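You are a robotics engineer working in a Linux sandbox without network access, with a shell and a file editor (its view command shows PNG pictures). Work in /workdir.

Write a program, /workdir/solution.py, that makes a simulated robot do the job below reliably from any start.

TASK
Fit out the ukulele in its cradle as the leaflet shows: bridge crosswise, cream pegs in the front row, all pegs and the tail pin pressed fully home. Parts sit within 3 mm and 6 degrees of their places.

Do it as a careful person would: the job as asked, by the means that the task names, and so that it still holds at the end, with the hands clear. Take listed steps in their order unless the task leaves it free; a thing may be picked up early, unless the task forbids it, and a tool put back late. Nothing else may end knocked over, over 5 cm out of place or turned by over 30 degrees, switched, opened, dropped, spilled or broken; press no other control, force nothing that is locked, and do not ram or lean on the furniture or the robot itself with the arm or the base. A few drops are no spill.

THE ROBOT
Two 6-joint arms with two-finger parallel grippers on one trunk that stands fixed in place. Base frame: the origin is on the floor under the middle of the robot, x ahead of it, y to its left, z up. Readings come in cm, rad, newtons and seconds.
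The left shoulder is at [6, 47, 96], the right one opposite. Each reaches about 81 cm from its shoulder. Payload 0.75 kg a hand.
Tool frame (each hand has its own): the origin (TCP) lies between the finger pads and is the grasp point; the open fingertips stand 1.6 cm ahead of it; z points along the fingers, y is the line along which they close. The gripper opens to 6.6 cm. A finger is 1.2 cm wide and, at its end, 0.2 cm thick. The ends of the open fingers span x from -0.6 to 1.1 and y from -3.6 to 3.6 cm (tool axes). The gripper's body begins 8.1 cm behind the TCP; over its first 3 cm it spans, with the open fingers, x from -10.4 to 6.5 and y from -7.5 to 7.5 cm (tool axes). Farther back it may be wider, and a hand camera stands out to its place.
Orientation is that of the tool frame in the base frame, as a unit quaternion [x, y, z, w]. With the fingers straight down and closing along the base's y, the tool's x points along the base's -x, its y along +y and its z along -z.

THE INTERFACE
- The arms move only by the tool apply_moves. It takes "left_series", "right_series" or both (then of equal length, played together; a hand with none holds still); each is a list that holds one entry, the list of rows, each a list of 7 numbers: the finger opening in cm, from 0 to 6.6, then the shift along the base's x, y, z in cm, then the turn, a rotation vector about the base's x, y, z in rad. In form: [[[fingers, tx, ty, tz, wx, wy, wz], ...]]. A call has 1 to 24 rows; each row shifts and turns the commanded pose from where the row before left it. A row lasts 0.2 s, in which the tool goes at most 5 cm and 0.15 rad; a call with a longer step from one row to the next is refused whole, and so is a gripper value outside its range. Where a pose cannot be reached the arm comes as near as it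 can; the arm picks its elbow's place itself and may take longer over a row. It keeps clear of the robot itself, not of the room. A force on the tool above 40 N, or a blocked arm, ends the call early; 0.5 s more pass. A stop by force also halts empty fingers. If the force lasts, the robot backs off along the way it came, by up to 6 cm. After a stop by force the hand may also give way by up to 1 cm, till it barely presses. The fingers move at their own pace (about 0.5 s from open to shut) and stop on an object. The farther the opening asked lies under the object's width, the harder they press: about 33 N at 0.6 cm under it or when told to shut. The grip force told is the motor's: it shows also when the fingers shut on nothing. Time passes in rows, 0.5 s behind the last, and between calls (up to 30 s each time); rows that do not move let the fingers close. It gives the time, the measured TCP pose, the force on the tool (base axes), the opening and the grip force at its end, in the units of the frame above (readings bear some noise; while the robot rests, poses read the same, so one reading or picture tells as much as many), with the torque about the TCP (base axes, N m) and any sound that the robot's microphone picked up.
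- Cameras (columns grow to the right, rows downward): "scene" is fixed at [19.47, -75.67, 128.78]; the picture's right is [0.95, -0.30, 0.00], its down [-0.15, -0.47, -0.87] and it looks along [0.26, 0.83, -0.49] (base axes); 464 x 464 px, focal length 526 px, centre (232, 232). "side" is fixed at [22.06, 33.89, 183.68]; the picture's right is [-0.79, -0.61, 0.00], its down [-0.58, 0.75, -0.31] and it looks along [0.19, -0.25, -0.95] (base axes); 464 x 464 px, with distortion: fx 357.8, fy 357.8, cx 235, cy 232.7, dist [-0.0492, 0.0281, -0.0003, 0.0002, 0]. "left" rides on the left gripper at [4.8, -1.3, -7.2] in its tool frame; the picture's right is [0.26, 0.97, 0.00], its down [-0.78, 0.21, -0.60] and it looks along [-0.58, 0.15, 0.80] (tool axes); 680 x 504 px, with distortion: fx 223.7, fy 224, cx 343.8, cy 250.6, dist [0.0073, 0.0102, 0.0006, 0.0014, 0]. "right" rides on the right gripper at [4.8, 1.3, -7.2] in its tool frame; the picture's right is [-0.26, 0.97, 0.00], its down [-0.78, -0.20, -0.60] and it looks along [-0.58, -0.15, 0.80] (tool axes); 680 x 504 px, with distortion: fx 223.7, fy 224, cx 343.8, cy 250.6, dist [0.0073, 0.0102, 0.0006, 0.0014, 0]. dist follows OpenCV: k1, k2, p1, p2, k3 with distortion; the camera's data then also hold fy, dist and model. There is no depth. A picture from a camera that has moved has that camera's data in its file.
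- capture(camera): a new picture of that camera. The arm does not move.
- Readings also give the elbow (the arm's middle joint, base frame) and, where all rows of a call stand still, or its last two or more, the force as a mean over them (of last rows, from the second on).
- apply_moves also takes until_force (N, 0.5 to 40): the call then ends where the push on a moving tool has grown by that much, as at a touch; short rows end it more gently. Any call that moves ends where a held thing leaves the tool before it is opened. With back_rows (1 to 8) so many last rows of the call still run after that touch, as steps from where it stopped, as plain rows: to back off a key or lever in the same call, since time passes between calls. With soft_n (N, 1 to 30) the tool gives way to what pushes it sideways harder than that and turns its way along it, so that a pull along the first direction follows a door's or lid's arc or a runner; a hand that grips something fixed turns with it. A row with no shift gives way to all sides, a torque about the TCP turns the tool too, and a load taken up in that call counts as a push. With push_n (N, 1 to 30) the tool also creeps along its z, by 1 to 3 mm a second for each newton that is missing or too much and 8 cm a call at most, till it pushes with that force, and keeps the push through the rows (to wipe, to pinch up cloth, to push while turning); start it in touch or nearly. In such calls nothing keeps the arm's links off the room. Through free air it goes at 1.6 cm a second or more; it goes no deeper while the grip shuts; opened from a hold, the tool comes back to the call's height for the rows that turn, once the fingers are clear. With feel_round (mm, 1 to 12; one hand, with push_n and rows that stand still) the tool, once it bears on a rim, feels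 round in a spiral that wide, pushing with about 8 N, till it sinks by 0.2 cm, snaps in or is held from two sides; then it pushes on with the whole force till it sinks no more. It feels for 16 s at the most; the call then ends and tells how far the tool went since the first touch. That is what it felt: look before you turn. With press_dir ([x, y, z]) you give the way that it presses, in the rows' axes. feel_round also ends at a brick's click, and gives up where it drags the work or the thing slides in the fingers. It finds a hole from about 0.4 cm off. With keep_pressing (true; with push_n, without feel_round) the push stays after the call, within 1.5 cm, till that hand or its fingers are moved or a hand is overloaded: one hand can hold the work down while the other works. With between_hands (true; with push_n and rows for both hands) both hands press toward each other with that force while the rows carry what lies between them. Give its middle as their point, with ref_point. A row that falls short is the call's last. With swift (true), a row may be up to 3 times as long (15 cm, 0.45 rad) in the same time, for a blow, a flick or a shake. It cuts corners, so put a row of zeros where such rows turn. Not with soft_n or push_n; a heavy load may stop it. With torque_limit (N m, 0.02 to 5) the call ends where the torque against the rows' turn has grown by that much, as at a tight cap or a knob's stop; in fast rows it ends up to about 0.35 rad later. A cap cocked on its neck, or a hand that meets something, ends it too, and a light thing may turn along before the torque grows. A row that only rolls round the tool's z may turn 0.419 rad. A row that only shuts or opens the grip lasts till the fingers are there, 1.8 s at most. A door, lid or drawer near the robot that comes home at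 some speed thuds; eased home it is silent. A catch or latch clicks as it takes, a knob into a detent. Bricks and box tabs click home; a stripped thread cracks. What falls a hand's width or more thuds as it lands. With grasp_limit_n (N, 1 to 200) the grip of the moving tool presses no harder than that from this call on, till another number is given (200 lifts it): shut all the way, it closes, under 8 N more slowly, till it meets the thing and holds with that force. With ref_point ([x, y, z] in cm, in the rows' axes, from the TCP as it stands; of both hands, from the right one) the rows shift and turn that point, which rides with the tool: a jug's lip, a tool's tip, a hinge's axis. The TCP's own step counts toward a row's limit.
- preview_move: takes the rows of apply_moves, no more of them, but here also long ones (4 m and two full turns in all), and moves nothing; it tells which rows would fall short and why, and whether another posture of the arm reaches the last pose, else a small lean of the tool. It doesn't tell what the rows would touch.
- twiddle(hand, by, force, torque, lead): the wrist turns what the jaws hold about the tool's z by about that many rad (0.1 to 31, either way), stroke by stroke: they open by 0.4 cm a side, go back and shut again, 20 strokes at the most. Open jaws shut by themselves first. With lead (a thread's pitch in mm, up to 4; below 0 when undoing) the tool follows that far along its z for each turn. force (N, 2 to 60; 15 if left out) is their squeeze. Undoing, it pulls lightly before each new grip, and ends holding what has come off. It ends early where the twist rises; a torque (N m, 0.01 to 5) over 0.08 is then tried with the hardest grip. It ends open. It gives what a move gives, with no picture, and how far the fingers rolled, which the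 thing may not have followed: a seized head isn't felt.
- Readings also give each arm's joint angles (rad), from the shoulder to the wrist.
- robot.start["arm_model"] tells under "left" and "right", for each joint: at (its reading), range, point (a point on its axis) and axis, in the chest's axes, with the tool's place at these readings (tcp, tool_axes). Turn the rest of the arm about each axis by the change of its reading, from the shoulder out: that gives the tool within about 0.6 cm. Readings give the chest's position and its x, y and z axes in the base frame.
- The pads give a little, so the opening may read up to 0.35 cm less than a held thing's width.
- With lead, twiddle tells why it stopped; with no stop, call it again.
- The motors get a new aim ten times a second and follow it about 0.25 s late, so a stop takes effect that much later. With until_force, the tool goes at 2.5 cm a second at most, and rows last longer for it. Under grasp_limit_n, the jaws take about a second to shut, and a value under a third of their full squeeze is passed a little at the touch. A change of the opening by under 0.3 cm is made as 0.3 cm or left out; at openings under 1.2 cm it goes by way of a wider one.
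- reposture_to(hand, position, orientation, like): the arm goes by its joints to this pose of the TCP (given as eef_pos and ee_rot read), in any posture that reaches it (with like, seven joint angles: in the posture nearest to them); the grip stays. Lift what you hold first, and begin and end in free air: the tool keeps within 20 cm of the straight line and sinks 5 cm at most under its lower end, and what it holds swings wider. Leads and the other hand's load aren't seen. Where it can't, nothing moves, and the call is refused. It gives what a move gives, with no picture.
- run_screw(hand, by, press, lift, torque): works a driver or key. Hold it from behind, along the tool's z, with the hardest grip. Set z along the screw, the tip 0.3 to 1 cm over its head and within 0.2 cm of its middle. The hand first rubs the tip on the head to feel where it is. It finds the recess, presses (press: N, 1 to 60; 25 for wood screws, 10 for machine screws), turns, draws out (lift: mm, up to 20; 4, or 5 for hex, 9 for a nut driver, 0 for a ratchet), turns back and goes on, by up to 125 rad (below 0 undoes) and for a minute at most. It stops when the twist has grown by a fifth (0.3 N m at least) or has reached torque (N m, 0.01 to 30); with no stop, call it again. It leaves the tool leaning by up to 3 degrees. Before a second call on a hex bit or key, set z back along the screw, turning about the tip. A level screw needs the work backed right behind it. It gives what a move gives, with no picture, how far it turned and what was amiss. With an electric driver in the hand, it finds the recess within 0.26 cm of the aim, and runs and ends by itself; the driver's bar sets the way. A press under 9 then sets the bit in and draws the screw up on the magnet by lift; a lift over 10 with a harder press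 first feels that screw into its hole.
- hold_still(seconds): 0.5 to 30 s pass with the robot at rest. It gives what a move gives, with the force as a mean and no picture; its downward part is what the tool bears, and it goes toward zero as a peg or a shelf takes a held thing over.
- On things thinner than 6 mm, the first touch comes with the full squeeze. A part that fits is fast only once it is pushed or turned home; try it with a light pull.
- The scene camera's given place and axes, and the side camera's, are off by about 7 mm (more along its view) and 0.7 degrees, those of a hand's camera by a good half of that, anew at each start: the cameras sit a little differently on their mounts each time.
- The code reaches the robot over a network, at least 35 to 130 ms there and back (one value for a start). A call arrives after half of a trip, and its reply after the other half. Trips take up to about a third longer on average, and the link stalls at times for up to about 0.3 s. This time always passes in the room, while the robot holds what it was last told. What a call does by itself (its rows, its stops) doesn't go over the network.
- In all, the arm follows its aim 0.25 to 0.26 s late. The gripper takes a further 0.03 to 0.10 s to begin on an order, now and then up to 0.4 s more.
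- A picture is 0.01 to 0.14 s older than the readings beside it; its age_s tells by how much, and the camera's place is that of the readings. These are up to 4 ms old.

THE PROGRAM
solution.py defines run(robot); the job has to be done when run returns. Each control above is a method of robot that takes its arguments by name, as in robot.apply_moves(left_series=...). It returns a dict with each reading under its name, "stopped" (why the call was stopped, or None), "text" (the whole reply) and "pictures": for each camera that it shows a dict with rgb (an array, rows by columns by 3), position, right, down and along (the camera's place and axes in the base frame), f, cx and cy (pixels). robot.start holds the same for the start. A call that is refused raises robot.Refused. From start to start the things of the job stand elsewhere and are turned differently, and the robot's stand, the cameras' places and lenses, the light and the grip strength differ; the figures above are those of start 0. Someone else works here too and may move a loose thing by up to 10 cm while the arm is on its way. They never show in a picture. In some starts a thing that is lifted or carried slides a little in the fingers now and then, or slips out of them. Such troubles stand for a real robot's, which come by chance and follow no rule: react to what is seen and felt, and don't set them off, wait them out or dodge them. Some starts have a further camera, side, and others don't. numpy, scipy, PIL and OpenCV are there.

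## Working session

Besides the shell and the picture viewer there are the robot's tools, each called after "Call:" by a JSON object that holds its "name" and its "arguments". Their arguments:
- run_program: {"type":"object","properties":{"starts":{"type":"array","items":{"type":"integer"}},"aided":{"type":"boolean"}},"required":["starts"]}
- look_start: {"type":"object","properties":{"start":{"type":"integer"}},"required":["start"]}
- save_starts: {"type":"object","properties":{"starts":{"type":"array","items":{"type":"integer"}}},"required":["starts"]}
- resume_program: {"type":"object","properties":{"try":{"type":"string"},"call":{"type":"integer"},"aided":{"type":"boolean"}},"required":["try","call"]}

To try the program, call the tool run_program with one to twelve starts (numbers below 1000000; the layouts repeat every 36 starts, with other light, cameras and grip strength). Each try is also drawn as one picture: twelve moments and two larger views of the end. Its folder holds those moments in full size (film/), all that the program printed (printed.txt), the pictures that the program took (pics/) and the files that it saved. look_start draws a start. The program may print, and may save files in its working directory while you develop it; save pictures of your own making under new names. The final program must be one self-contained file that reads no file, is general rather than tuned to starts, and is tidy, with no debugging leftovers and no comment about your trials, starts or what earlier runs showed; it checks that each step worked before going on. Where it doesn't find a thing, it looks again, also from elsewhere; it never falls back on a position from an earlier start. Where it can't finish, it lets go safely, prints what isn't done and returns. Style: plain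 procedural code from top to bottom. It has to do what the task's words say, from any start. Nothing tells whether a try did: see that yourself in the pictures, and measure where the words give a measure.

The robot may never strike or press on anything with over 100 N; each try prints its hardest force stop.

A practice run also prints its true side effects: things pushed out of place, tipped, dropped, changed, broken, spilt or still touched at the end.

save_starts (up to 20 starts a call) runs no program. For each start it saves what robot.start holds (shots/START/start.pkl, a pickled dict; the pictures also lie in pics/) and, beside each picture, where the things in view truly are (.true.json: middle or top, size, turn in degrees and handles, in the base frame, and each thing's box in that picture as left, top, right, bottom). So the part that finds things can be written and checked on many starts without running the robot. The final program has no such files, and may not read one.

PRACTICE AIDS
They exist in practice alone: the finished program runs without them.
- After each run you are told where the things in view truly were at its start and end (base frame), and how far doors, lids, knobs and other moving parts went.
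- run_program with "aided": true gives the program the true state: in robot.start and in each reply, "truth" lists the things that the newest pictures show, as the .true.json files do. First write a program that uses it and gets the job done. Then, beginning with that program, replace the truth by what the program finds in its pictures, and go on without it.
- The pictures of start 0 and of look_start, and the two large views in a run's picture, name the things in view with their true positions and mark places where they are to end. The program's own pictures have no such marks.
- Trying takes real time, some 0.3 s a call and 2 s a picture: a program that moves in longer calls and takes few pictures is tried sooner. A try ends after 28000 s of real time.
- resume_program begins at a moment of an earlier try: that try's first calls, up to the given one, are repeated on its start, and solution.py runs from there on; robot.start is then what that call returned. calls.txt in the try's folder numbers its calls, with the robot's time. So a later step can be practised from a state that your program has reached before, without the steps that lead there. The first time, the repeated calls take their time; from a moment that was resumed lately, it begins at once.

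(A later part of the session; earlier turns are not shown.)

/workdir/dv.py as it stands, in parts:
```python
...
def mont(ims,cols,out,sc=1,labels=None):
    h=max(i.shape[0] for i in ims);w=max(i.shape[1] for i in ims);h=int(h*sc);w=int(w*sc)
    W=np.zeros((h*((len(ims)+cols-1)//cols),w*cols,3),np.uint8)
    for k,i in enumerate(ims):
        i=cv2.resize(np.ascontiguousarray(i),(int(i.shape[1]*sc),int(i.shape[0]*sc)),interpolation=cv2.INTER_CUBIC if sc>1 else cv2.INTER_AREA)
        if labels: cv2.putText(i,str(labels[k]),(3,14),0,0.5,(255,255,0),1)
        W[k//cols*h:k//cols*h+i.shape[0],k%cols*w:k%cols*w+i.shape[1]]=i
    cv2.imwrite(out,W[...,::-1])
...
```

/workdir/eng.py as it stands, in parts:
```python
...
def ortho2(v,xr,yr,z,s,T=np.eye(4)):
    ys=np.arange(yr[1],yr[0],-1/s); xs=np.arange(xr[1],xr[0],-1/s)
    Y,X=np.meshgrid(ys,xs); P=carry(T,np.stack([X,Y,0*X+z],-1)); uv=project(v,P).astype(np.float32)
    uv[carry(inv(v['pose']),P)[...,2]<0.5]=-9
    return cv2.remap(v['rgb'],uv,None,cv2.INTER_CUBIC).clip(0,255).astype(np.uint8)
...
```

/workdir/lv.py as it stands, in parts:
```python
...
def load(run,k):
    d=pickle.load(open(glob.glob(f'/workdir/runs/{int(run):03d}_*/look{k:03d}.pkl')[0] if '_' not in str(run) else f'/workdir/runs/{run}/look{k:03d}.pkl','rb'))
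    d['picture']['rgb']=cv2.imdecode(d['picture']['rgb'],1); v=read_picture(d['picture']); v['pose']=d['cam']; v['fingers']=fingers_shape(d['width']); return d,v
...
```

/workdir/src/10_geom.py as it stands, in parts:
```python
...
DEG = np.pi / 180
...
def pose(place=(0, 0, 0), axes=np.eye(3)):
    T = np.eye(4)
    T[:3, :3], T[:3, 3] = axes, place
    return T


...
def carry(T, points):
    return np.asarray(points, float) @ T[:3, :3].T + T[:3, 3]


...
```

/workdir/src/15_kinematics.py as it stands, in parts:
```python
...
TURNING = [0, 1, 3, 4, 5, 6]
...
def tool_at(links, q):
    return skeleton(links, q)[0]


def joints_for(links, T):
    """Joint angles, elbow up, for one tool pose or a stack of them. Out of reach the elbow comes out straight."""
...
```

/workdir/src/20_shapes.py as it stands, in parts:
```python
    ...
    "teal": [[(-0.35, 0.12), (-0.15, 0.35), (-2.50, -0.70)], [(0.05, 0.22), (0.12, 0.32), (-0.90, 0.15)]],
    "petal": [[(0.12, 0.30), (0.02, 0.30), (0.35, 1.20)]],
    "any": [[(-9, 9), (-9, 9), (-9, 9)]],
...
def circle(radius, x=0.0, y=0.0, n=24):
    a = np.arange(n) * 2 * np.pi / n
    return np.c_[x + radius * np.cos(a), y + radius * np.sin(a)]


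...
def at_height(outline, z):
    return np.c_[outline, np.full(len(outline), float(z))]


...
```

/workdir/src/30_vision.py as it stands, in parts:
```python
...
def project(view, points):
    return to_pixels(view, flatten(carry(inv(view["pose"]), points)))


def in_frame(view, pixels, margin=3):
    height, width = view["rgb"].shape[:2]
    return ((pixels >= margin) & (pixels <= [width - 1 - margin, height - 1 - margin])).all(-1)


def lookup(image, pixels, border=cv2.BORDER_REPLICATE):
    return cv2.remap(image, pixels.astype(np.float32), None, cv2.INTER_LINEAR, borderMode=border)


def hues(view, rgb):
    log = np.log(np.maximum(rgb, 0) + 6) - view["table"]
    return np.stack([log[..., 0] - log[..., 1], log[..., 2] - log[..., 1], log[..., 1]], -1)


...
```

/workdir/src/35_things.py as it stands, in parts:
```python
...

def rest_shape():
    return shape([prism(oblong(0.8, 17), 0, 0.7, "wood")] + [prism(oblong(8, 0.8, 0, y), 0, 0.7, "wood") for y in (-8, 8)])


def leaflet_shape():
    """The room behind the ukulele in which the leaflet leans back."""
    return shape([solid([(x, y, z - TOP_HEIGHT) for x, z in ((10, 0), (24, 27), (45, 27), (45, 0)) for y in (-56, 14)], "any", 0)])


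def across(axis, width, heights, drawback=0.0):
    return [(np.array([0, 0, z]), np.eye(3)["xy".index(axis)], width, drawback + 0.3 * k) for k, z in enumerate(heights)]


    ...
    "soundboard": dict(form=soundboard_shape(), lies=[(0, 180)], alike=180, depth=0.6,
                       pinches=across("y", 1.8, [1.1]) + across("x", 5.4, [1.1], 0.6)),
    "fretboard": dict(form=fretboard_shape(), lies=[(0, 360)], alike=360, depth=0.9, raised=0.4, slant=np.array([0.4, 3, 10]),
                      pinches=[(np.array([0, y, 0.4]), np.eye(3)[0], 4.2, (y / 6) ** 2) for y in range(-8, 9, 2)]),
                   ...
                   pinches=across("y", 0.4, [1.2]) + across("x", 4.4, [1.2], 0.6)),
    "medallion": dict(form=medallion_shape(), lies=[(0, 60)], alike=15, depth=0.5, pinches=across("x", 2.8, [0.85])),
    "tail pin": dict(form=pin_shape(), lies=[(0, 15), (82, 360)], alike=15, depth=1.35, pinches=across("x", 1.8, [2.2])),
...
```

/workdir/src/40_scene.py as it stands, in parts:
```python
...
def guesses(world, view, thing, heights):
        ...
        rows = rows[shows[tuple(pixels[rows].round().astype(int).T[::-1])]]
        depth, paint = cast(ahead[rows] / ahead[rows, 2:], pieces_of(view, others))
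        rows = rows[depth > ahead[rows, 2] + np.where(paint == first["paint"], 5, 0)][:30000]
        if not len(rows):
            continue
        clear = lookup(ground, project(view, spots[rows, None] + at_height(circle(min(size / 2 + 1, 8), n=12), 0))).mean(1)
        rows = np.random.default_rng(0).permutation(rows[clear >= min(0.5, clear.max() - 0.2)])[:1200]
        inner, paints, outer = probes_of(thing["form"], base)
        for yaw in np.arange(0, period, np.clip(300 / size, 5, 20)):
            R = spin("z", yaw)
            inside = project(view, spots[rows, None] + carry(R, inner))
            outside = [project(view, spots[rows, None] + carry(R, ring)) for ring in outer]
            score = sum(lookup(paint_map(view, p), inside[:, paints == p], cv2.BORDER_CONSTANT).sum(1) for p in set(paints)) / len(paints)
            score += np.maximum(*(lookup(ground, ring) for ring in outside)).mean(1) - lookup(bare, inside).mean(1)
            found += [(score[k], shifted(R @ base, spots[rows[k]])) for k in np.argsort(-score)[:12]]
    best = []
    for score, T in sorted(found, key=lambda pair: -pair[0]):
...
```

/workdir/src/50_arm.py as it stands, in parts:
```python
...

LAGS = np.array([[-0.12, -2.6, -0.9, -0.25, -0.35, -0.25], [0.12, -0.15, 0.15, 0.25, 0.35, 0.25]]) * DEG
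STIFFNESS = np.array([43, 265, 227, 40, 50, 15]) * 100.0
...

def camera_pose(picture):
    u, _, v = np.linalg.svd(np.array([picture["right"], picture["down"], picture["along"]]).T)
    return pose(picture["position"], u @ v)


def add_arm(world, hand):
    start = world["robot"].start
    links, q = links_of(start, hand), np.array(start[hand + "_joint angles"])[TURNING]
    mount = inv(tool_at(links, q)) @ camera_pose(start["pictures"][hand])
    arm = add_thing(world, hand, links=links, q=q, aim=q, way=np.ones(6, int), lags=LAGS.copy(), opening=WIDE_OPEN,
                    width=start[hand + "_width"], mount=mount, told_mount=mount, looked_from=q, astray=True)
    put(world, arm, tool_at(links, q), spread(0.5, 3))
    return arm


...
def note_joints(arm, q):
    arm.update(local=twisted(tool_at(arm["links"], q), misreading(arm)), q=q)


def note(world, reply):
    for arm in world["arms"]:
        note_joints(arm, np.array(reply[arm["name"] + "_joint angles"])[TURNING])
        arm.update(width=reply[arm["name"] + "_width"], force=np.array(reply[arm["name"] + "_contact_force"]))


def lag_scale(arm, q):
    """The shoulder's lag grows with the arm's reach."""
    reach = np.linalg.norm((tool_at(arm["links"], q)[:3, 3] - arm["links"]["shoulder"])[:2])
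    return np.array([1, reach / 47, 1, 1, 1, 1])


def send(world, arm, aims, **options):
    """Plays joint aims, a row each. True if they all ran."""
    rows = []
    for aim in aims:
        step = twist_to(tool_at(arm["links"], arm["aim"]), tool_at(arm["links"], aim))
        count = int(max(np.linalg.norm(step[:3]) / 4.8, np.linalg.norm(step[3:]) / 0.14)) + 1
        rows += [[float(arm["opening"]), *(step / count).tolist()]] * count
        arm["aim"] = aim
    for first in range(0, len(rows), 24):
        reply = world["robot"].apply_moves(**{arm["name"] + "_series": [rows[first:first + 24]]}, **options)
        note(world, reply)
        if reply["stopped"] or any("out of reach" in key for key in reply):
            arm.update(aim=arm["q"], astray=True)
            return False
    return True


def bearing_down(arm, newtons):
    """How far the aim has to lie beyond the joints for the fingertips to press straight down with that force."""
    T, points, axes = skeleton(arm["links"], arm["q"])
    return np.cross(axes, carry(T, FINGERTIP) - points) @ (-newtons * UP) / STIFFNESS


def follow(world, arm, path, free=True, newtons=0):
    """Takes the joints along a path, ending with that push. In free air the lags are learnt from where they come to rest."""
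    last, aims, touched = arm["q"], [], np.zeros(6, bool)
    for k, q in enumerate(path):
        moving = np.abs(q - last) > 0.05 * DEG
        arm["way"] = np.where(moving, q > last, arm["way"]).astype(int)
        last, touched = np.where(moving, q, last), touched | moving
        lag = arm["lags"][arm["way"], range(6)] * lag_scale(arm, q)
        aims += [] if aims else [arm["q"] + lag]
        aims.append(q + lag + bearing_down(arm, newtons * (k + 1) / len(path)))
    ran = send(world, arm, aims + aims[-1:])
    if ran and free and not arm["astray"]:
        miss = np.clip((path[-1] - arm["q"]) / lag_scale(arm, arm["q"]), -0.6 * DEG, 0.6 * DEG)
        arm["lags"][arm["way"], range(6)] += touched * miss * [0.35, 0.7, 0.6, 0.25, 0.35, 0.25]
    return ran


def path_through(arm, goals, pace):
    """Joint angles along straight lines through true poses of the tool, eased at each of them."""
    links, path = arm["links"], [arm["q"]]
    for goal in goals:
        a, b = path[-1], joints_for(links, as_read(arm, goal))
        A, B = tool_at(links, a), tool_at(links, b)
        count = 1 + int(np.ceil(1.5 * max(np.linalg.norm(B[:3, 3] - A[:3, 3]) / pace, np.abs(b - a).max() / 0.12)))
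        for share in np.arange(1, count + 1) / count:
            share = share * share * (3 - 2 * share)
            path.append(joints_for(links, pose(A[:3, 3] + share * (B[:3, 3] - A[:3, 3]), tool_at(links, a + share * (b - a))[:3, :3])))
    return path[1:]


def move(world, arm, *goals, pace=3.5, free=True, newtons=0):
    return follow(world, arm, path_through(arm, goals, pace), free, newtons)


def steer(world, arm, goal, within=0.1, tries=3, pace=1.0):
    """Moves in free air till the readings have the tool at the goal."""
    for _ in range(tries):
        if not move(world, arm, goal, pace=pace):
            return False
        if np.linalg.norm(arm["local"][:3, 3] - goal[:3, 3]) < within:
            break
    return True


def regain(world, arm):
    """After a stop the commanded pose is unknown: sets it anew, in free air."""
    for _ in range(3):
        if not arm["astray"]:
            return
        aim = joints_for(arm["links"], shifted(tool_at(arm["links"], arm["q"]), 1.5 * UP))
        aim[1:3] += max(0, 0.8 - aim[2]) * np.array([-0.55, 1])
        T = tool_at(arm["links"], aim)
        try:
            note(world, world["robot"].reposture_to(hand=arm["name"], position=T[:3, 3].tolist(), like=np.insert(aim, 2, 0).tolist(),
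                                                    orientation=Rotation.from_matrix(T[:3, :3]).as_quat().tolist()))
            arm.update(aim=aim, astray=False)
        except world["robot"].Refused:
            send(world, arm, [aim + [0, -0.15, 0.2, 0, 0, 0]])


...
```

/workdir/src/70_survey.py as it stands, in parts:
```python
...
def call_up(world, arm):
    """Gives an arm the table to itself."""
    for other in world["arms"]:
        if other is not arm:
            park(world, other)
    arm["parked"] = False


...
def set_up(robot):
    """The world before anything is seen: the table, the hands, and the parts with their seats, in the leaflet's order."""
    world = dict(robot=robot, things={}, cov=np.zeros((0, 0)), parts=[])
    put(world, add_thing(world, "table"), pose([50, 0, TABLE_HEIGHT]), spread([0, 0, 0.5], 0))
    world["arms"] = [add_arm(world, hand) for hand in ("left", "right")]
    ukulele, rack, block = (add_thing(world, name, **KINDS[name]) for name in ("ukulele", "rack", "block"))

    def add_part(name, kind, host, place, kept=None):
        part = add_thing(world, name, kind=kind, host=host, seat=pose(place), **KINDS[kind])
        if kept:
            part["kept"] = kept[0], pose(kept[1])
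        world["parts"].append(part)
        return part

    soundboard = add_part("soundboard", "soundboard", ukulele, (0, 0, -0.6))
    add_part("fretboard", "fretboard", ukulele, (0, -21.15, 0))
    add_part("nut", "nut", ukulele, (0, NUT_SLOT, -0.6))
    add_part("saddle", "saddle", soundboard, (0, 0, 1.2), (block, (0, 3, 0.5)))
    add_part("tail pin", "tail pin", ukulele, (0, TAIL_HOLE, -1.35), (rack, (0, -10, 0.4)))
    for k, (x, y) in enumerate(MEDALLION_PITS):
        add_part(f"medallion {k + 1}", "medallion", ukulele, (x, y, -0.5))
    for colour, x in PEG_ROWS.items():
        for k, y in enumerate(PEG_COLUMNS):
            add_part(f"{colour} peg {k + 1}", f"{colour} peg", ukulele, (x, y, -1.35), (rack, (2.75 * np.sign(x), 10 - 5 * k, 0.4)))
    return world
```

View /workdir/start0/pics/000_scene.png

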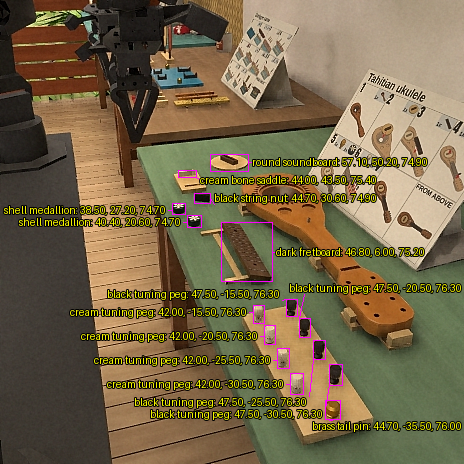

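```bash
cd /workdir; python3 t7.py; ls runs; cat runs/012*/printed.txt | cut -c1-170; cat runs/013*/printed.txt | cut -c1-170
```

```text
0 [ 0.008  0.108  0.095 -0.     0.01  -0.   ] small 22 [0.07 0.27] large [0.1  0.32]
1 [-1.078  0.996  0.142  0.086  0.037  0.   ] small 38 [0.22 0.57] large [0.23 0.73]
2 [-0.457  0.433  0.188  0.     0.058  0.001] small 37 [0.21 0.45] large [0.52 1.14]
3 [ 0.006  0.142  0.131 -0.     0.039 -0.   ] small 36 [0.18 0.37] large [0.19 1.24]
4 [-0.009  0.243  0.178  0.063  0.056 -0.   ] small 39 [0.25 0.61] large [0.35 1.1 ]
5 [-0.01   0.125  0.155  0.002  0.047  0.002] small 36 [0.19 0.4 ] large [0.37 1.04]
003_start0
004_start0
005_start3
006_start15
007_start3
008_start3
009_start3
010_start0
010_start12
010_start26
010_start31
011_start12
012_start15
013_start15
[]
soundboard left 1.4 5.4 True uku 0.00/0 sou 0.76/328 sou 0.81/343
stopped 10 [3.2, -3.8, 1.2]
10 hover [-2.17, 16.06, 5.26] [19.4, 12.2, 77.4] F [3, -4, 1] w 0.0 [0.9, 0.0, 2.5] uku 0.94/614
11 low [0.97, 0.17, 2.54] [-0.0, 1.5, 0.6] F [-25, 18, 2] w 0.0 [0.9, 0.0, 2.5] uku 0.91/534
12 down [0.69, -0.11, 0.78] [-1.1, 0.3, 0.3] F [25, -18, -5] w 0.0 [0.9, 0.0, 2.5] uku 0.88/694
13 low [0.61, -0.06, 1.67] [-1.2, 0.1, 0.2] F [25, -19, -6] w 0.0 [0.9, 0.0, 2.5] uku 0.91/601
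14 down [0.54, 0.01, 0.42] [-0.9, 0.3, 0.2] F [-2, 3, 4] w 0.0 [0.9, 0.0, 2.5] uku 0.89/789
15 low [0.58, -0.17, 1.66] [-1.0, 0.2, 0.3] F [27, -18, -6] w 0.0 [0.9, 0.0, 2.5] uku 0.91/599
16 down [0.51, 0.0, 0.65] [-1.0, 0.1, 0.2] F [4, -2, 6] w 0.0 [0.9, 0.0, 2.5] uku 0.90/762
17 low [0.62, -0.14, 1.56] [-1.1, 0.2, 0.0] F [26, -19, -5] w 0.0 [0.9, 0.0, 2.5] uku 0.90/594
18 down [0.45, 0.0, 0.43] [-0.9, 0.3, 0.1] F [8, -5, 4] w 0.0 [0.9, 0.0, 2.5] uku 0.90/804
19 low [0.43, -0.01, 1.67] [-1.0, 0.1, 0.1] F [26, -19, -4] w 0.0 [0.9, 0.0, 2.5] uku 0.91/615
20 down [0.51, 0.05, 0.45] [-0.9, 0.3, 0.1] F [7, -4, 4] w 0.0 [0.9, 0.0, 2.5] uku 0.89/796
21 left [0.49, 0.11, 2.73] 1.7 uku 0.75/375 sou 0.09/30
fretboard right 0.91 4.2 True uku 0.48/179 fre 0.88/312
25 hover [0.47, 0.08, 2.62] [-0.1, -0.8, -0.1] F [-18, -10, 0] w 4.1 [-1.6, -0.0, 1.85] uku 0.48/95 fre 0.85/302
26 low [0.2, -0.01, 0.74] [0.1, -0.4, -0.1] F [3, 3, 4] w 4.1 [-1.6, -0.0, 1.85] uku 0.38/106 fre 0.80/286
27 down [0.21, 0.01, 0.13] [-0.6, -0.4, -0.1] F [-17, -11, 9] w 4.1 [-1.6, -0.0, 1.87] uku 0.40/126 fre 0.84/298
28 low [-0.09, -0.13, 0.14] [-0.7, 0.5, 0.1] F [19, 13, -3] w 4.1 [-1.6, -0.0, 1.87] uku 0.38/128 fre 0.90/317
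29 down [0.09, 0.08, -0.05] [-0.6, -0.0, -0.0] F [-2, -1, 10] w 4.1 [-1.6, -0.0, 1.88] uku 0.37/120 fre 0.85/301
30 low [-0.09, 0.0, -0.29] [-0.5, 0.7, -0.1] F [10, 7, -10] w 4.1 [-1.61, -0.01, 1.88] uku 0.35/127 fre 0.90/320
31 down [0.08, 0.13, -0.37] [-0.2, 0.2, -0.1] F [13, 8, -1] w 4.1 [-1.61, -0.0, 1.88] uku 0.34/123 fre 0.88/310
32 deep 2 [0.06, 0.09, -0.79] [-0.6, 0.5, -0.0] F [-20, -11, 11] w 4.1 [-1.6, -0.0, 1.88] uku 0.30/126 fre 0.82/288
33 left [-0.0, -0.01, 0.08] 0.58 uku 0.53/172 fre 0.85/276
nut right 2.45 3.6 True uku 0.36/77 nut 1.00/75
37 hover [0.19, 0.27, 2.52] [1.9, -1.5, -1.2] F [-5, -1, 2] w 3.49 [0.67, 0.0, 2.91] uku 0.92/137 nut 0.86/66
38 low [0.04, 0.09, 0.74] [0.6, -0.1, 0.3] F [-17, -9, 2] w 3.49 [0.68, 0.0, 2.93] uku 0.97/132 nut 0.89/40
39 down [0.11, 0.06, 0.02] [0.7, -0.9, 0.3] F [11, 6, 15] w 3.49 [0.67, -0.0, 2.92] uku 0.97/135 nut 0.95/36
40 low [-0.04, 0.03, 0.5] [0.3, 0.1, -0.1] F [-14, -8, 3] w 3.49 [0.66, -0.0, 2.91] uku 0.96/124 nut 0.88/36
41 down [-0.01, -0.11, -0.52] [0.5, -0.4, 0.2] F [2, 1, 9] w 3.49 [0.65, -0.01, 2.9] uku 0.97/133 nut 1.00/33
42 deep 2 [-0.0, -0.09, -0.58] [0.9, -1.0, 0.5] F [10, 6, 15] w 3.49 [0.61, -0.01, 2.87] uku 0.97/137 nut 1.00/32
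43 left [-0.01, -0.02, -0.01] 1.01 uku 0.95/134 nut 0.97/39
saddle left 1.32 0.4 True sou 0.00/0 sad 0.52/28 sad 0.67/37
47 hover [-4.57, 3.59, 1.64] [-5.9, -5.7, -1.1] F [8, -4, -2] w 0.34 [0.94, -0.01, 2.63] sou 0.15/52 sad 0.35/19 sad 0.75/45
48 low [-7.48, 6.31, -2.94] [2.5, 1.7, 0.3] F [14, -12, -3] w 0.34 [0.94, -0.02, 2.61] sou 0.16/7 sad 0.59/34 sad 0.64/35
49 down [-7.7, 6.48, -3.74] [2.0, 3.0, -0.5] F [16, -14, -2] w 0.34 [0.95, -0.02, 2.61] sou 0.00/0 sad 0.75/45 sad 0.74/46
50 deep 2 [-8.02, 6.92, -2.09] [3.0, 3.7, -0.2] F [-3, 3, 2] w 0.34 [0.96, -0.02, 2.61] sou 0.05/1 sad 0.67/40 sad 0.69/43
51 left [-8.43, 7.27, -2.25] 5.63 uku 0.92/379 sad 0.49/41
medallion 1 left 8.24 2.8 False uku 0.49/268
medallion 2 right 0.01 2.8 True med 0.15/35 med 0.15/34 med 0.15/35
58 hover [0.25, 0.46, 3.38] [0.8, -0.5, -0.0] F [-15, -12, 1] w 2.65 [0.55, 0.01, 2.45] uku 0.82/284 med 0.64/90 med 0.65/90
59 low [0.38, -0.19, 0.77] [-0.8, -1.0, -0.0] F [5, 5, 5] w 2.65 [0.55, 0.01, 2.45] uku 0.85/262 med 0.63/86 med 0.63/87
60 down [0.11, 0.01, 0.02] [-0.1, -0.2, -0.0] F [3, 3, 12] w 2.65 [0.55, 0.01, 2.44] uku 0.88/279 med 0.64/87 med 0.66/90
61 low [-0.33, -0.39, 0.09] [-1.2, 1.1, 0.0] F [11, 11, -7] w 2.65 [0.55, 0.01, 2.44] uku 0.89/293 med 0.50/68 med 0.50/70
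62 down [-0.07, -0.14, -0.28] [-7.2, 4.3, 0.0] F [-6, -6, 6] w 2.65 [0.72, 0.01, 2.34] uku 0.90/291 med 0.39/46 med 0.71/89
63 deep 2 [-0.05, -0.11, -0.28] [-7.0, 4.2, 0.0] F [-10, -8, 9] w 2.65 [0.73, 0.01, 2.33] uku 0.87/286 med 0.66/85 med 0.67/86
64 left [-0.11, -0.18, 0.23] 1.28 uku 0.81/313 med 0.94/109
black peg 1 right 0.21 1.6 True uku 0.84/258 bla 0.88/28
68 hover [-0.25, 0.43, 2.02] [1.0, 0.5, -0.0] F [-17, -5, 1] w 1.46 [0.49, 0.0, 4.44] uku 0.91/387 bla 0.82/28
69 low [0.03, -0.23, 0.65] [-0.3, 0.2, 0.0] F [-1, 0, 4] w 1.46 [0.48, -0.0, 4.44] uku 0.84/345 bla 0.82/28
70 down [0.04, 0.25, -0.0] [0.1, 0.1, 0.0] F [4, 0, 12] w 1.46 [0.49, -0.01, 4.44] uku 0.85/378 bla 0.79/27 bla 0.75/26
71 low [-0.27, -0.29, 0.43] [-0.8, 1.1, 0.0] F [11, 4, -6] w 1.46 [0.5, -0.01, 4.43] uku 0.87/372 bla 0.79/27 bla 0.85/28
72 down [0.03, 0.04, -0.27] [0.2, 0.3, 0.0] F [7, 0, 7] w 1.46 [0.51, -0.01, 4.43] uku 0.84/367 bla 0.85/29
73 deep 10 [-0.03, -0.01, -1.39] [-0.2, 0.0, 0.0] F [-2, 1, 13] w 1.46 [0.47, -0.02, 4.43] uku 0.83/395 bla 0.89/33
74 deep 18 [-0.02, -0.03, -1.4] [-0.2, -0.1, 0.0] F [8, 4, 18] w 1.46 [0.44, -0.01, 4.43] uku 0.84/391 bla 0.82/31
75 deep 25 [0.04, -0.0, -1.44] [1.2, -1.2, -0.0] F [18, 9, 20] w 1.46 [0.13, 0.06, 4.23] uku 0.90/401 bla 0.38/13 bla 0.88/28
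stopped 76 [1.3, 1.4, 3.5]
76 deep 32 [-1.23, 0.05, -2.61] [0.8, 1.0, 0.0] F [1, 1, 4] w 0.0 [0.13, 0.06, 4.23] uku 0.88/406
77 left [-1.22, -0.02, -1.22] 1.24 uku 0.86/338 bla 0.18/7
cream peg 1 right 0.34 1.6 True uku 0.84/139 cre 0.82/35
81 hover [-0.49, -0.41, 1.22] [-0.1, 0.2, 0.0] F [-11, -5, 2] w 1.44 [0.94, 0.0, 4.38] uku 0.91/244 cre 0.85/41
82 low [-0.24, -0.14, 0.52] [-0.4, 0.3, 0.0] F [-13, -6, 2] w 1.44 [0.94, 0.01, 4.38] uku 0.89/241 cre 0.88/43
83 down [-0.03, 0.03, -0.31] [-0.0, 0.0, 0.0] F [0, 0, 8] w 1.44 [0.94, 0.01, 4.38] uku 0.82/229 cre 0.89/35
84 deep 10 [-0.02, 0.01, -1.33] [-0.1, -0.3, -0.0] F [6, 4, 18] w 1.44 [0.94, 0.0, 4.38] uku 0.76/214 cre 0.84/37
85 deep 18 [0.21, -0.08, -1.3] [-1.6, -4.3, -0.0] F [4, 4, 25] w 1.44 [0.75, -0.01, 4.35] uku 0.76/221 cre 0.61/27 cre 0.81/35
86 deep 25 [0.22, -0.08, -1.37] [-1.7, -4.6, -0.0] F [10, 4, 27] w 1.44 [0.72, -0.02, 4.35] uku 0.76/205 cre 0.72/31 cre 0.85/39
87 deep 32 [0.21, -0.09, -1.31] [-1.5, -5.0, -0.0] F [10, 3, 27] w 1.44 [0.62, 0.0, 4.15] uku 0.75/190 cre 0.29/8 cre 0.85/34
88 left [0.14, -0.06, 0.02] 4.31 uku 0.90/227 cre 0.98/43
0 0.7 1 [-0.04, -0.05, -0.09, -0.08, -0.21, -0.12, -0.26] sd 0.08
0 0.7 3 [-0.3, -0.01, -0.13, -0.09, -0.08, -0.22, -0.09] sd 0.09
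0 1.5 1 [-0.07, 0.21, -0.11, -0.3, -0.17, 0.02, -0.14] sd 0.15
0 1.5 4 [-0.12, -0.17, -0.04, -0.03, -0.25, -0.03, -0.14] sd 0.08
0 pulse 0.1 [0.0, 0.0, -0.11, -0.29, -0.11, -0.06]
0 pulse 0.2 [0.0, 0.0, 0.0, -0.23, -0.29, -0.23]
0 pulse 0.3 [0.0, 0.0, 0.0, -0.29, -0.17, -0.34]
0 pulse 0.45 [0.0, 0.11, 0.0, -0.29, -0.29, -0.4]
4 0.9 1 [-0.34, 0.24, -0.06, 0.32, 0.4, 0.33, 0.51] sd 0.27
4 0.9 3 [-0.11, -0.28, 0.11, -0.3, 0.04, -0.14, 0.05] sd 0.15
4 1.7 1 [0.49, 0.34, 0.03, -0.4, -0.32, -0.32, 0.01] sd 0.32
4 1.7 4 [0.01, 0.31, -0.09, -0.23, 0.36, -0.24, -0.01] sd 0.22
4 pulse 0.1 [0.11, 0.0, 0.0, 0.0, 0.0, 0.0]
4 pulse 0.2 [0.0, -0.11, 0.11, 0.0, 0.0, 0.0]
4 pulse 0.3 [0.4, 0.23, 0.4, -0.11, -0.11, -0.17]
4 pulse 0.45 [0.46, 0.11, 0.29, -0.29, -0.29, -0.23]
2 1.6 1 [-0.1, 0.03, -0.32, -0.78, -0.09, -0.6, -0.28] sd 0.27
2 1.6 3 [-0.54, -0.23, -0.17, -0.48, -0.25, -0.36, -0.17] sd 0.14
2 2.4 1 [-0.21, -0.3, -0.5, -0.65, -0.57, -1.35, -0.55] sd 0.34
2 2.4 4 [-0.44, 0.09, -0.68, -0.59, 0.0, -0.7, -0.26] sd 0.3
2 pulse 0.1 [-0.4, -0.63, -0.29, -0.63, -0.17, -0.23]
2 pulse 0.2 [-0.06, -0.11, -0.29, -0.4, -0.23, -0.29]
2 pulse 0.3 [0.0, -0.17, 0.0, -0.4, -0.52, -0.8]
2 pulse 0.45 [-0.29, -0.34, -0.4, -0.46, -0.52, -0.4]
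```

```bash
cd /workdir; python3 - <<'EOF'
import re
p='src/50_arm.py'; s=open(p).read()
a=s.index('LAGS = np.array'); b=s.index('def camera_pose')
s=s[:a]+'''LAGS = np.array([[0, -1.1, -0.5, 0, 0, 0], [0.11, 1.05, 0.45, 0.15, 0.25, 0.14]]).T * DEG
LAG_DOUBT = np.array([[0.1, 0.4, 0.4, 0.15, 0.2, 0.15], [0.05, 0.25, 0.15, 0.08, 0.1, 0.08]]).T * DEG
LAG_SCATTER = np.array([0.1, 0.16, 0.19, 0.14, 0.18, 0.16]) * DEG
LAG_DRIFT = np.array([0.01, 0.05, 0.06, 0.04, 0.06, 0.05]) * DEG
STIFFNESS = np.array([43, 265, 227, 40, 50, 15]) * 100.0
WIDE_OPEN = 6.6


'''+s[b:]
s=s.replace('''aim=q, way=np.ones(6, int), lags=LAGS.copy(), opening=WIDE_OPEN,
                    width''','''aim=q, lags=LAGS.copy(), lag_cov=LAG_DOUBT[..., None] ** 2 * np.eye(2), opening=WIDE_OPEN,
                    width''')
a=s.index('def note(world, reply)'); b=s.index('def send(')
s=s[:a]+'''def note(world, reply):
    for arm in world["arms"]:
        axes = tool_at(arm["links"], np.array(reply[arm["name"] + "_joint angles"])[TURNING])[:3, :3]
        note_joints(arm, joints_for(arm["links"], pose(reply[arm["name"] + "_eef_pos"], axes)))
        arm["width"] = reply[arm["name"] + "_width"]


def lag_terms(arm, q, way):
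    """What sag and friction count for in the lags of joints that have moved that way. The shoulder's grow with the reach."""
    reach = np.linalg.norm((tool_at(arm["links"], q)[:3, 3] - arm["links"]["shoulder"])[:2])
    return np.c_[np.ones(6), way] * np.array([1, reach / 50, 1, 1, 1, 1])[:, None]


def learn_lags(arm, way):
    terms = lag_terms(arm, arm["q"], way)
    for j in np.flatnonzero(way):
        cov, miss = arm["lag_cov"][j], arm["aim"][j] - arm["q"][j] - terms[j] @ arm["lags"][j]
        gain = cov @ terms[j] / max(terms[j] @ cov @ terms[j] + LAG_SCATTER[j] ** 2, abs(miss) * LAG_SCATTER[j] / 2)
        arm["lags"][j] += gain * miss
        cov -= np.outer(gain, terms[j] @ cov)


'''+s[b:]
a=s.index('def follow('); b=s.index('def path_through')
s=s[:a]+'''def follow(world, arm, path, free=True, newtons=0):
    """Takes the joints along a path, ending with that push. In free air the lags are learnt from where they come to rest."""
    last, run, aims = arm["q"], np.zeros(6), []
    for k, q in enumerate(path):
        step = (q - last) * (np.abs(q - last) > 0.05 * DEG)
        last, run = last + step, step + run * (step * run >= 0)
        lag = (lag_terms(arm, q, np.sign(run)) * arm["lags"]).sum(1)
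        aims += [] if aims else [arm["q"] + lag]
        aims.append(q + lag + bearing_down(arm, newtons * (k + 1) / len(path)))
    arm["lag_cov"][:, 0, 0] += LAG_DRIFT ** 2 * np.linalg.norm(np.abs(np.diff([arm["q"], *path], axis=0)).sum(0)) / DEG
    ran = send(world, arm, aims + aims[-1:])
    if ran and free and not arm["astray"]:
        learn_lags(arm, np.sign(run) * (np.abs(run) > 0.3 * DEG))
    return ran


def relax(world, arm):
    """Takes the push off whatever the hand bears on."""
    follow(world, arm, [arm["q"]], free=False)


'''+s[b:]
a=s.index('def steer('); b=s.index('def regain')
s=s[:a]+'''def steer(world, arm, goal, within, free=True):
    """Moves till the readings have the tool at the goal."""
    for _ in range(4):
        if not move(world, arm, goal, pace=1.0, free=free) or np.linalg.norm(arm["local"][:3, 3] - goal[:3, 3]) < within:
            break


'''+s[b:]
s=s.replace('''            arm.update(aim=arm["q"], astray=True)
            return False''','''            for other in world["arms"]:
                other.update(aim=other["q"], astray=True)
            return False''')
open(p,'w').write(s)

p='src/35_things.py'; s=open(p).read()
a=s.index('def rest_shape'); b=s.index('def leaflet_shape'); s=s[:a]+s[b:]
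s=s.replace('alike=15, depth=0.5','alike=15, depth=0.6').replace('across("x", 5.4, [1.1], 0.6)','across("x", 5.4, [1.1], 2.0)')
s=s.replace('lies=[(0, 360)], alike=360, depth=0.9','lies=[(0, 180)], alike=360, depth=0.9')
open(p,'w').write(s)
p='src/40_scene.py'; s=open(p).read()
s=s.replace('for yaw in np.arange(0, period, np.clip','for yaw in np.arange(-period / 2, period / 2, np.clip')
open(p,'w').write(s)
p='src/70_survey.py'; s=open(p).read()
s=s.replace('(x, y, -0.5))','(x, y, -0.6))')
s=s.replace('''    arm["parked"] = False
''','''    if arm.get("parked"):
        arm.update(parked=False, astray=True)
''')
open(p,'w').write(s)
EOF
cat m9.py; python3 - <<'EOF'
import json,glob
for st in (0,1,2,3,4):
    for t in json.load(open(glob.glob(f'/workdir/shots/{st}/pics/*scene*.true.json')[0]))['things']:
        if any(k in t['name'] for k in('medal','ukul','nut','sound')): print(st,{k:v for k,v in t.items() if k!='box'})
EOF
```

```text
from lv import *
ims=[]
for k in (33,34,55,56,57):
    d,v=load(12,k); ims.append(draw(v,[(rest_shape(),pose([33.5,-15.7,74]))] ,sc=1)[::-1,::-1] if k in(33,34) else cropat(v,draw(v,[x for x in placed(d) if x[0] is KINDS['medallion']['form']],sc=6),d['after']['medallion 2'][:3,3]+.7*UP,40,6,500))
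d,v=load(12,64); ims.append(cropat(v,draw(v,placed(d),sc=6),d['after']['medallion 2'][:3,3]+.7*UP,40,6,500))
mont(ims,3,'v/a.png',0.8)
0 {'name': 'round soundboard', 'centre': [57.1, 50.2, 74.9], 'size': [10.0, 10.0, 1.8], 'yaw': 24.0, 'tilt': 0, 'foot_top_z': [74.0, 75.8]}
0 {'name': 'black string nut', 'centre': [44.7, 30.6, 74.9], 'size': [0.8, 3.6, 1.8], 'yaw': -119.0, 'tilt': 0, 'foot_top_z': [74.0, 75.8]}
0 {'name': 'shell medallion', 'centre': [38.5, 27.2, 74.7], 'size': [2.8, 2.8, 1.4], 'yaw': 134.0, 'tilt': 0, 'foot_top_z': [74.0, 75.4]}
0 {'name': 'shell medallion', 'centre': [40.4, 20.6, 74.7], 'size': [2.8, 2.8, 1.4], 'yaw': 155.0, 'tilt': 0, 'foot_top_z': [74.0, 75.4]}
1 {'name': 'round soundboard', 'centre': [65.4, 49.2, 74.9], 'size': [10.0, 10.0, 1.8], 'yaw': 21.0, 'tilt': 0, 'foot_top_z': [74.0, 75.8]}
1 {'name': 'black string nut', 'centre': [38.1, 28.9, 74.9], 'size': [0.8, 3.6, 1.8], 'yaw': -16.0, 'tilt': 0, 'foot_top_z': [74.0, 75.8]}
1 {'name': 'shell medallion', 'centre': [54.6, 41.8, 74.7], 'size': [2.8, 2.8, 1.4], 'yaw': 31.0, 'tilt': 0, 'foot_top_z': [74.0, 75.4]}
1 {'name': 'shell medallion', 'centre': [48.2, 48.1, 74.7], 'size': [2.8, 2.8, 1.4], 'yaw': -58.0, 'tilt': 0, 'foot_top_z': [74.0, 75.4]}
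1 {'name': 'ukulele body', 'centre': [61.0, 4.3, 76.9], 'size': [57.5, 16.8, 3.5], 'yaw': -90.0, 'tilt': 0, 'foot_top_z': [75.2, 78.7]}
2 {'name': 'round soundboard', 'centre': [56.2, 44.7, 74.9], 'size': [10.0, 10.0, 1.8], 'yaw': -178.0, 'tilt': 0, 'foot_top_z': [74.0, 75.8]}
2 {'name': 'black string nut', 'centre': [45.6, 32.1, 74.9], 'size': [0.8, 3.6, 1.8], 'yaw': 87.0, 'tilt': 0, 'foot_top_z': [74.0, 75.8]}
2 {'name': 'shell medallion', 'centre': [41.7, 27.1, 74.7], 'size': [2.8, 2.8, 1.4], 'yaw': -163.0, 'tilt': 0, 'foot_top_z': [74.0, 75.4]}
2 {'name': 'shell medallion', 'centre': [45.4, 52.0, 74.7], 'size': [2.8, 2.8, 1.4], 'yaw': -44.0, 'tilt': 0, 'foot_top_z': [74.0, 75.4]}
2 {'name': 'ukulele body', 'centre': [61.0, 4.3, 76.9], 'size': [57.5, 16.8, 3.5], 'yaw': -90.0, 'tilt': 0, 'foot_top_z': [75.2, 78.7]}
3 {'name': 'round soundboard', 'centre': [55.8, 35.8, 74.9], 'size': [10.0, 10.0, 1.8], 'yaw': 69.0, 'tilt': 0, 'foot_top_z': [74.0, 75.8]}
3 {'name': 'black string nut', 'centre': [43.5, 18.9, 74.9], 'size': [0.8, 3.6, 1.8], 'yaw': -2.0, 'tilt': 0, 'foot_top_z': [74.0, 75.8]}
3 {'name': 'shell medallion', 'centre': [35.0, 4.2, 74.7], 'size': [2.8, 2.8, 1.4], 'yaw': -10.0, 'tilt': 0, 'foot_top_z': [74.0, 75.4]}
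3 {'name': 'shell medallion', 'centre': [40.9, 11.4, 74.7], 'size': [2.8, 2.8, 1.4], 'yaw': -102.0, 'tilt': 0, 'foot_top_z': [74.0, 75.4]}
3 {'name': 'ukulele body', 'centre': [56.0, -10.7, 76.9], 'size': [57.5, 16.8, 3.5], 'yaw': -90.0, 'tilt': 0, 'foot_top_z': [75.2, 78.7]}
4 {'name': 'round soundboard', 'centre': [49.4, 32.3, 74.9], 'size': [10.0, 10.0, 1.8], 'yaw': -75.0, 'tilt': 0, 'foot_top_z': [74.0, 75.8]}
4 {'name': 'black string nut', 'centre': [43.3, 17.4, 74.9], 'size': [0.8, 3.6, 1.8], 'yaw': 60.0, 'tilt': 0, 'foot_top_z': [74.0, 75.8]}
4 {'name': 'shell medallion', 'centre': [65.7, 28.5, 74.7], 'size': [2.8, 2.8, 1.4], 'yaw': -8.0, 'tilt': 0, 'foot_top_z': [74.0, 75.4]}
4 {'name': 'shell medallion', 'centre': [42.2, 10.2, 74.7], 'size': [2.8, 2.8, 1.4], 'yaw': -74.0, 'tilt': 0, 'foot_top_z': [74.0, 75.4]}
4 {'name': 'ukulele body', 'centre': [56.0, -10.7, 76.9], 'size': [57.5, 16.8, 3.5], 'yaw': -90.0, 'tilt': 0, 'foot_top_z': [75.2, 78.7]}
```

```bash
cd /workdir; cat > m10.py <<'EOF'
from lv import *
ims=[]
for run,ks in ((12,(55,56,57,58,59,60,62,64)),(11,range(0,200))):
  for k in ks:
    try: d,v=load(run,k)
    except Exception as e: continue
    for n in ('medallion 1','medallion 2'):
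        if n not in d['after']: continue
        T=d['after'][n]
        if np.linalg.norm(T[:3,3]-v['pose'][:3,3])>15 or not in_frame(v,project(v,T[:3,3]),30): continue
        o=ortho2(v,(-1.6,1.6),(-1.6,1.6),1.4,50,T); ims.append(o)
        P=carry(T,at_height(np.r_[circle(0.75,n=60),circle(0.6,n=60)],1.4)); h=hues(v,lookup(v['rgb'],project(v,P)[None])[0])
        o=np.argsort(-h[:,2]); print(run,k,n,'petal',np.median(h[o[:40]],0).round(2),'ground',np.median(hues(v,lookup(v['rgb'],project(v,carry(T,at_height(circle(1.1,n=60),1.4)))[None])[0])[:, :],0).round(2), np.median(h[o[-15:]],0).round(2))
mont(ims[:30],10,'v/a.png',1)
EOF
python3 m10.py
```

```text
12 55 medallion 2 petal [0.25 0.16 0.39] ground [ 0.06  0.15 -0.87] [ 0.06 -0.01 -1.05]
12 56 medallion 2 petal [0.25 0.13 0.24] ground [ 0.14  0.03 -0.98] [ 0.16 -0.11 -1.2 ]
12 57 medallion 2 petal [0.27 0.12 0.05] ground [ 0.23 -0.02 -1.18] [ 0.26 -0.17 -1.29]
12 58 medallion 2 petal [0.22 0.13 0.27] ground [ 0.15  0.02 -1.09] [ 0.17 -0.13 -1.33]
12 59 medallion 2 petal [0.22 0.13 0.27] ground [ 0.17  0.02 -1.07] [ 0.17 -0.14 -1.29]
12 60 medallion 2 petal [0.22 0.14 0.27] ground [ 0.18  0.05 -1.05] [ 0.18 -0.08 -1.31]
12 62 medallion 2 petal [0.22 0.14 0.28] ground [ 0.21  0.11 -0.74] [ 0.21 -0.06 -1.17]
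12 64 medallion 2 petal [0.21 0.15 0.43] ground [ 0.04  0.14 -0.75] [ 0.04 -0.02 -0.98]
```

View /workdir/v/a.png

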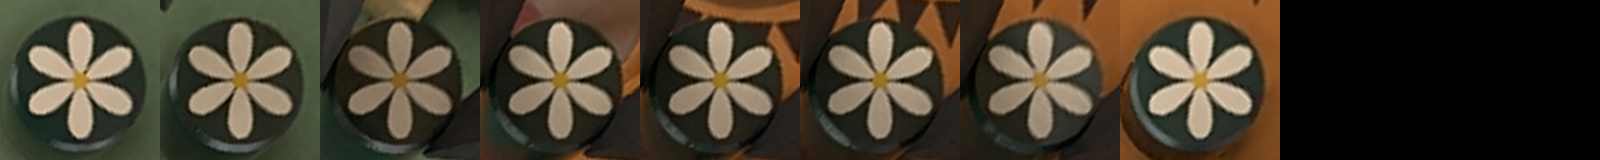

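```bash
cd /workdir; cat dv.py | head -60; ls runs/010_start0 | head -30; ls runs/004_start0 runs/005_start3 | head -40
```

```text
import pickle,sys,numpy as np,cv2
def mont(ims,cols,out,sc=1,labels=None):
    h=max(i.shape[0] for i in ims);w=max(i.shape[1] for i in ims);h=int(h*sc);w=int(w*sc)
    W=np.zeros((h*((len(ims)+cols-1)//cols),w*cols,3),np.uint8)
    for k,i in enumerate(ims):
        i=cv2.resize(np.ascontiguousarray(i),(int(i.shape[1]*sc),int(i.shape[0]*sc)),interpolation=cv2.INTER_CUBIC if sc>1 else cv2.INTER_AREA)
        if labels: cv2.putText(i,str(labels[k]),(3,14),0,0.5,(255,255,0),1)
        W[k//cols*h:k//cols*h+i.shape[0],k%cols*w:k%cols*w+i.shape[1]]=i
    cv2.imwrite(out,W[...,::-1])
from scipy.spatial.transform import Rotation as Rot
def camof(p):
    return np.array([p['right'],p['down'],p['along']]).T.copy(), np.array(p['position'],float)
def proj(p,R,t,X):
    c=(X-t)@R; z=np.maximum(c[...,2],1e-3); x=c[...,0]/z; y=c[...,1]/z
    k1,k2,p1,p2,k3=p.get('dist',[0]*5); r2=np.minimum(x*x+y*y,9); f=1+k1*r2+k2*r2*r2
    return np.stack([p['f']*(x*f+2*p1*x*y+p2*(r2+2*x*x))+p['cx'], p.get('fy',p['f'])*(y*f+p1*(r2+2*y*y)+2*p2*x*y)+p['cy']],-1)
def ortho(p,R,t,xr,yr,z,s,off=0.0):
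    # picture: right = -y, up = +x
    ys=np.arange(yr[1],yr[0],-1/s); xs=np.arange(xr[1],xr[0],-1/s)
    Y,X=np.meshgrid(ys,xs); P=np.stack([X,Y,0*X+z],-1); uv=proj(p,R,t,P).astype(np.float32)-off
    return cv2.remap(p['rgb'],uv[...,0],uv[...,1],cv2.INTER_CUBIC)
def grid(im,xr,yr,s,step=5):
    im=im.copy()
    for y in range(int(np.ceil(yr[0])),int(yr[1])+1):
        u=int(round((yr[1]-y)*s))
        if y%step==0: cv2.line(im,(u,0),(u,14),(255,255,255),1); cv2.putText(im,str(y),(u+2,24),0,0.4,(255,255,255),1)
        else: cv2.line(im,(u,0),(u,6),(255,255,255),1)
    for x in range(int(np.ceil(xr[0])),int(xr[1])+1):
        v=int(round((xr[1]-x)*s))
        if x%step==0: cv2.line(im,(0,v),(14,v),(255,255,255),1); cv2.putText(im,str(x),(16,v+4),0,0.4,(255,255,255),1)
        else: cv2.line(im,(0,v),(6,v),(255,255,255),1)
    return im
calls.txt
film
film.png
pics
printed.txt
solution.py
survey.pkl
runs/004_start0:
a1.pkl
a1.png
a10.pkl
a10.png
a2.pkl
a2.png
a3.pkl
a3.png
a4.pkl
a4.png
a5.pkl
a5.png
a6.pkl
a6.png
a7.pkl
a7.png
a8.pkl
a8.png
a9.pkl
a9.png
b1.pkl
b1.png
b2.pkl
b2.png
b3.pkl
b3.png
b4.pkl
b4.png
calls.txt
film
film.png
pics
printed.txt
solution.py

runs/005_start3:
calls.txt
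film
film.png
```

```bash
cd /workdir; sed -i 's/"petal": \[\[(0.12, 0.30), (0.02, 0.30), (0.35, 1.20)\]\]/"petal": [[(0.12, 0.32), (0.02, 0.30), (-0.25, 1.20)]]/' src/20_shapes.py; ls v pics | head -60; cat runs/004_start0/calls.txt | head -40; ls runs/003_start0 runs/003_start0/pics
```

```text
pics:

v:
a.png
m.png
m2.png
m_a.png
m_b.png
s0_left.png
s0_scene.png
s0_side.png
1 2.2 s apply_moves
2 2.3 s capture
3 4.1 s apply_moves
4 4.2 s capture
5 5.7 s apply_moves
6 5.9 s capture
7 8.0 s apply_moves
8 8.2 s capture
9 9.4 s apply_moves
10 9.5 s capture
11 10.7 s apply_moves
12 10.8 s capture
13 12.6 s apply_moves
14 12.7 s capture
15 15.3 s apply_moves
16 15.4 s capture
17 17.0 s apply_moves
18 17.1 s capture
19 19.3 s apply_moves
20 19.4 s capture
21 21.1 s apply_moves
22 23.2 s apply_moves
23 23.4 s capture
24 25.2 s apply_moves
25 25.3 s capture
26 26.8 s apply_moves
27 26.9 s capture
28 28.0 s apply_moves
29 28.1 s capture
30 30.1 s apply_moves
runs/003_start0:
calls.txt
film
film.png
pics
printed.txt
solution.py

runs/003_start0/pics:
000_left.json
000_left.png
000_right.json
000_right.png
000_scene.json
000_scene.png
000_side.json
000_side.png
002_left.json
002_left.png
```

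```bash
cd /workdir; python3 - <<'EOF'
from eng import *
fs=sorted(glob.glob('runs/004_start0/[ab]*.png')); ims=[cv2.imread(f)[::-1,::-1,::-1] for f in fs]
mont(ims,5,'v/a.png',0.45,[f.split('/')[-1] for f in fs])
EOF
```

```text
(no output)
```

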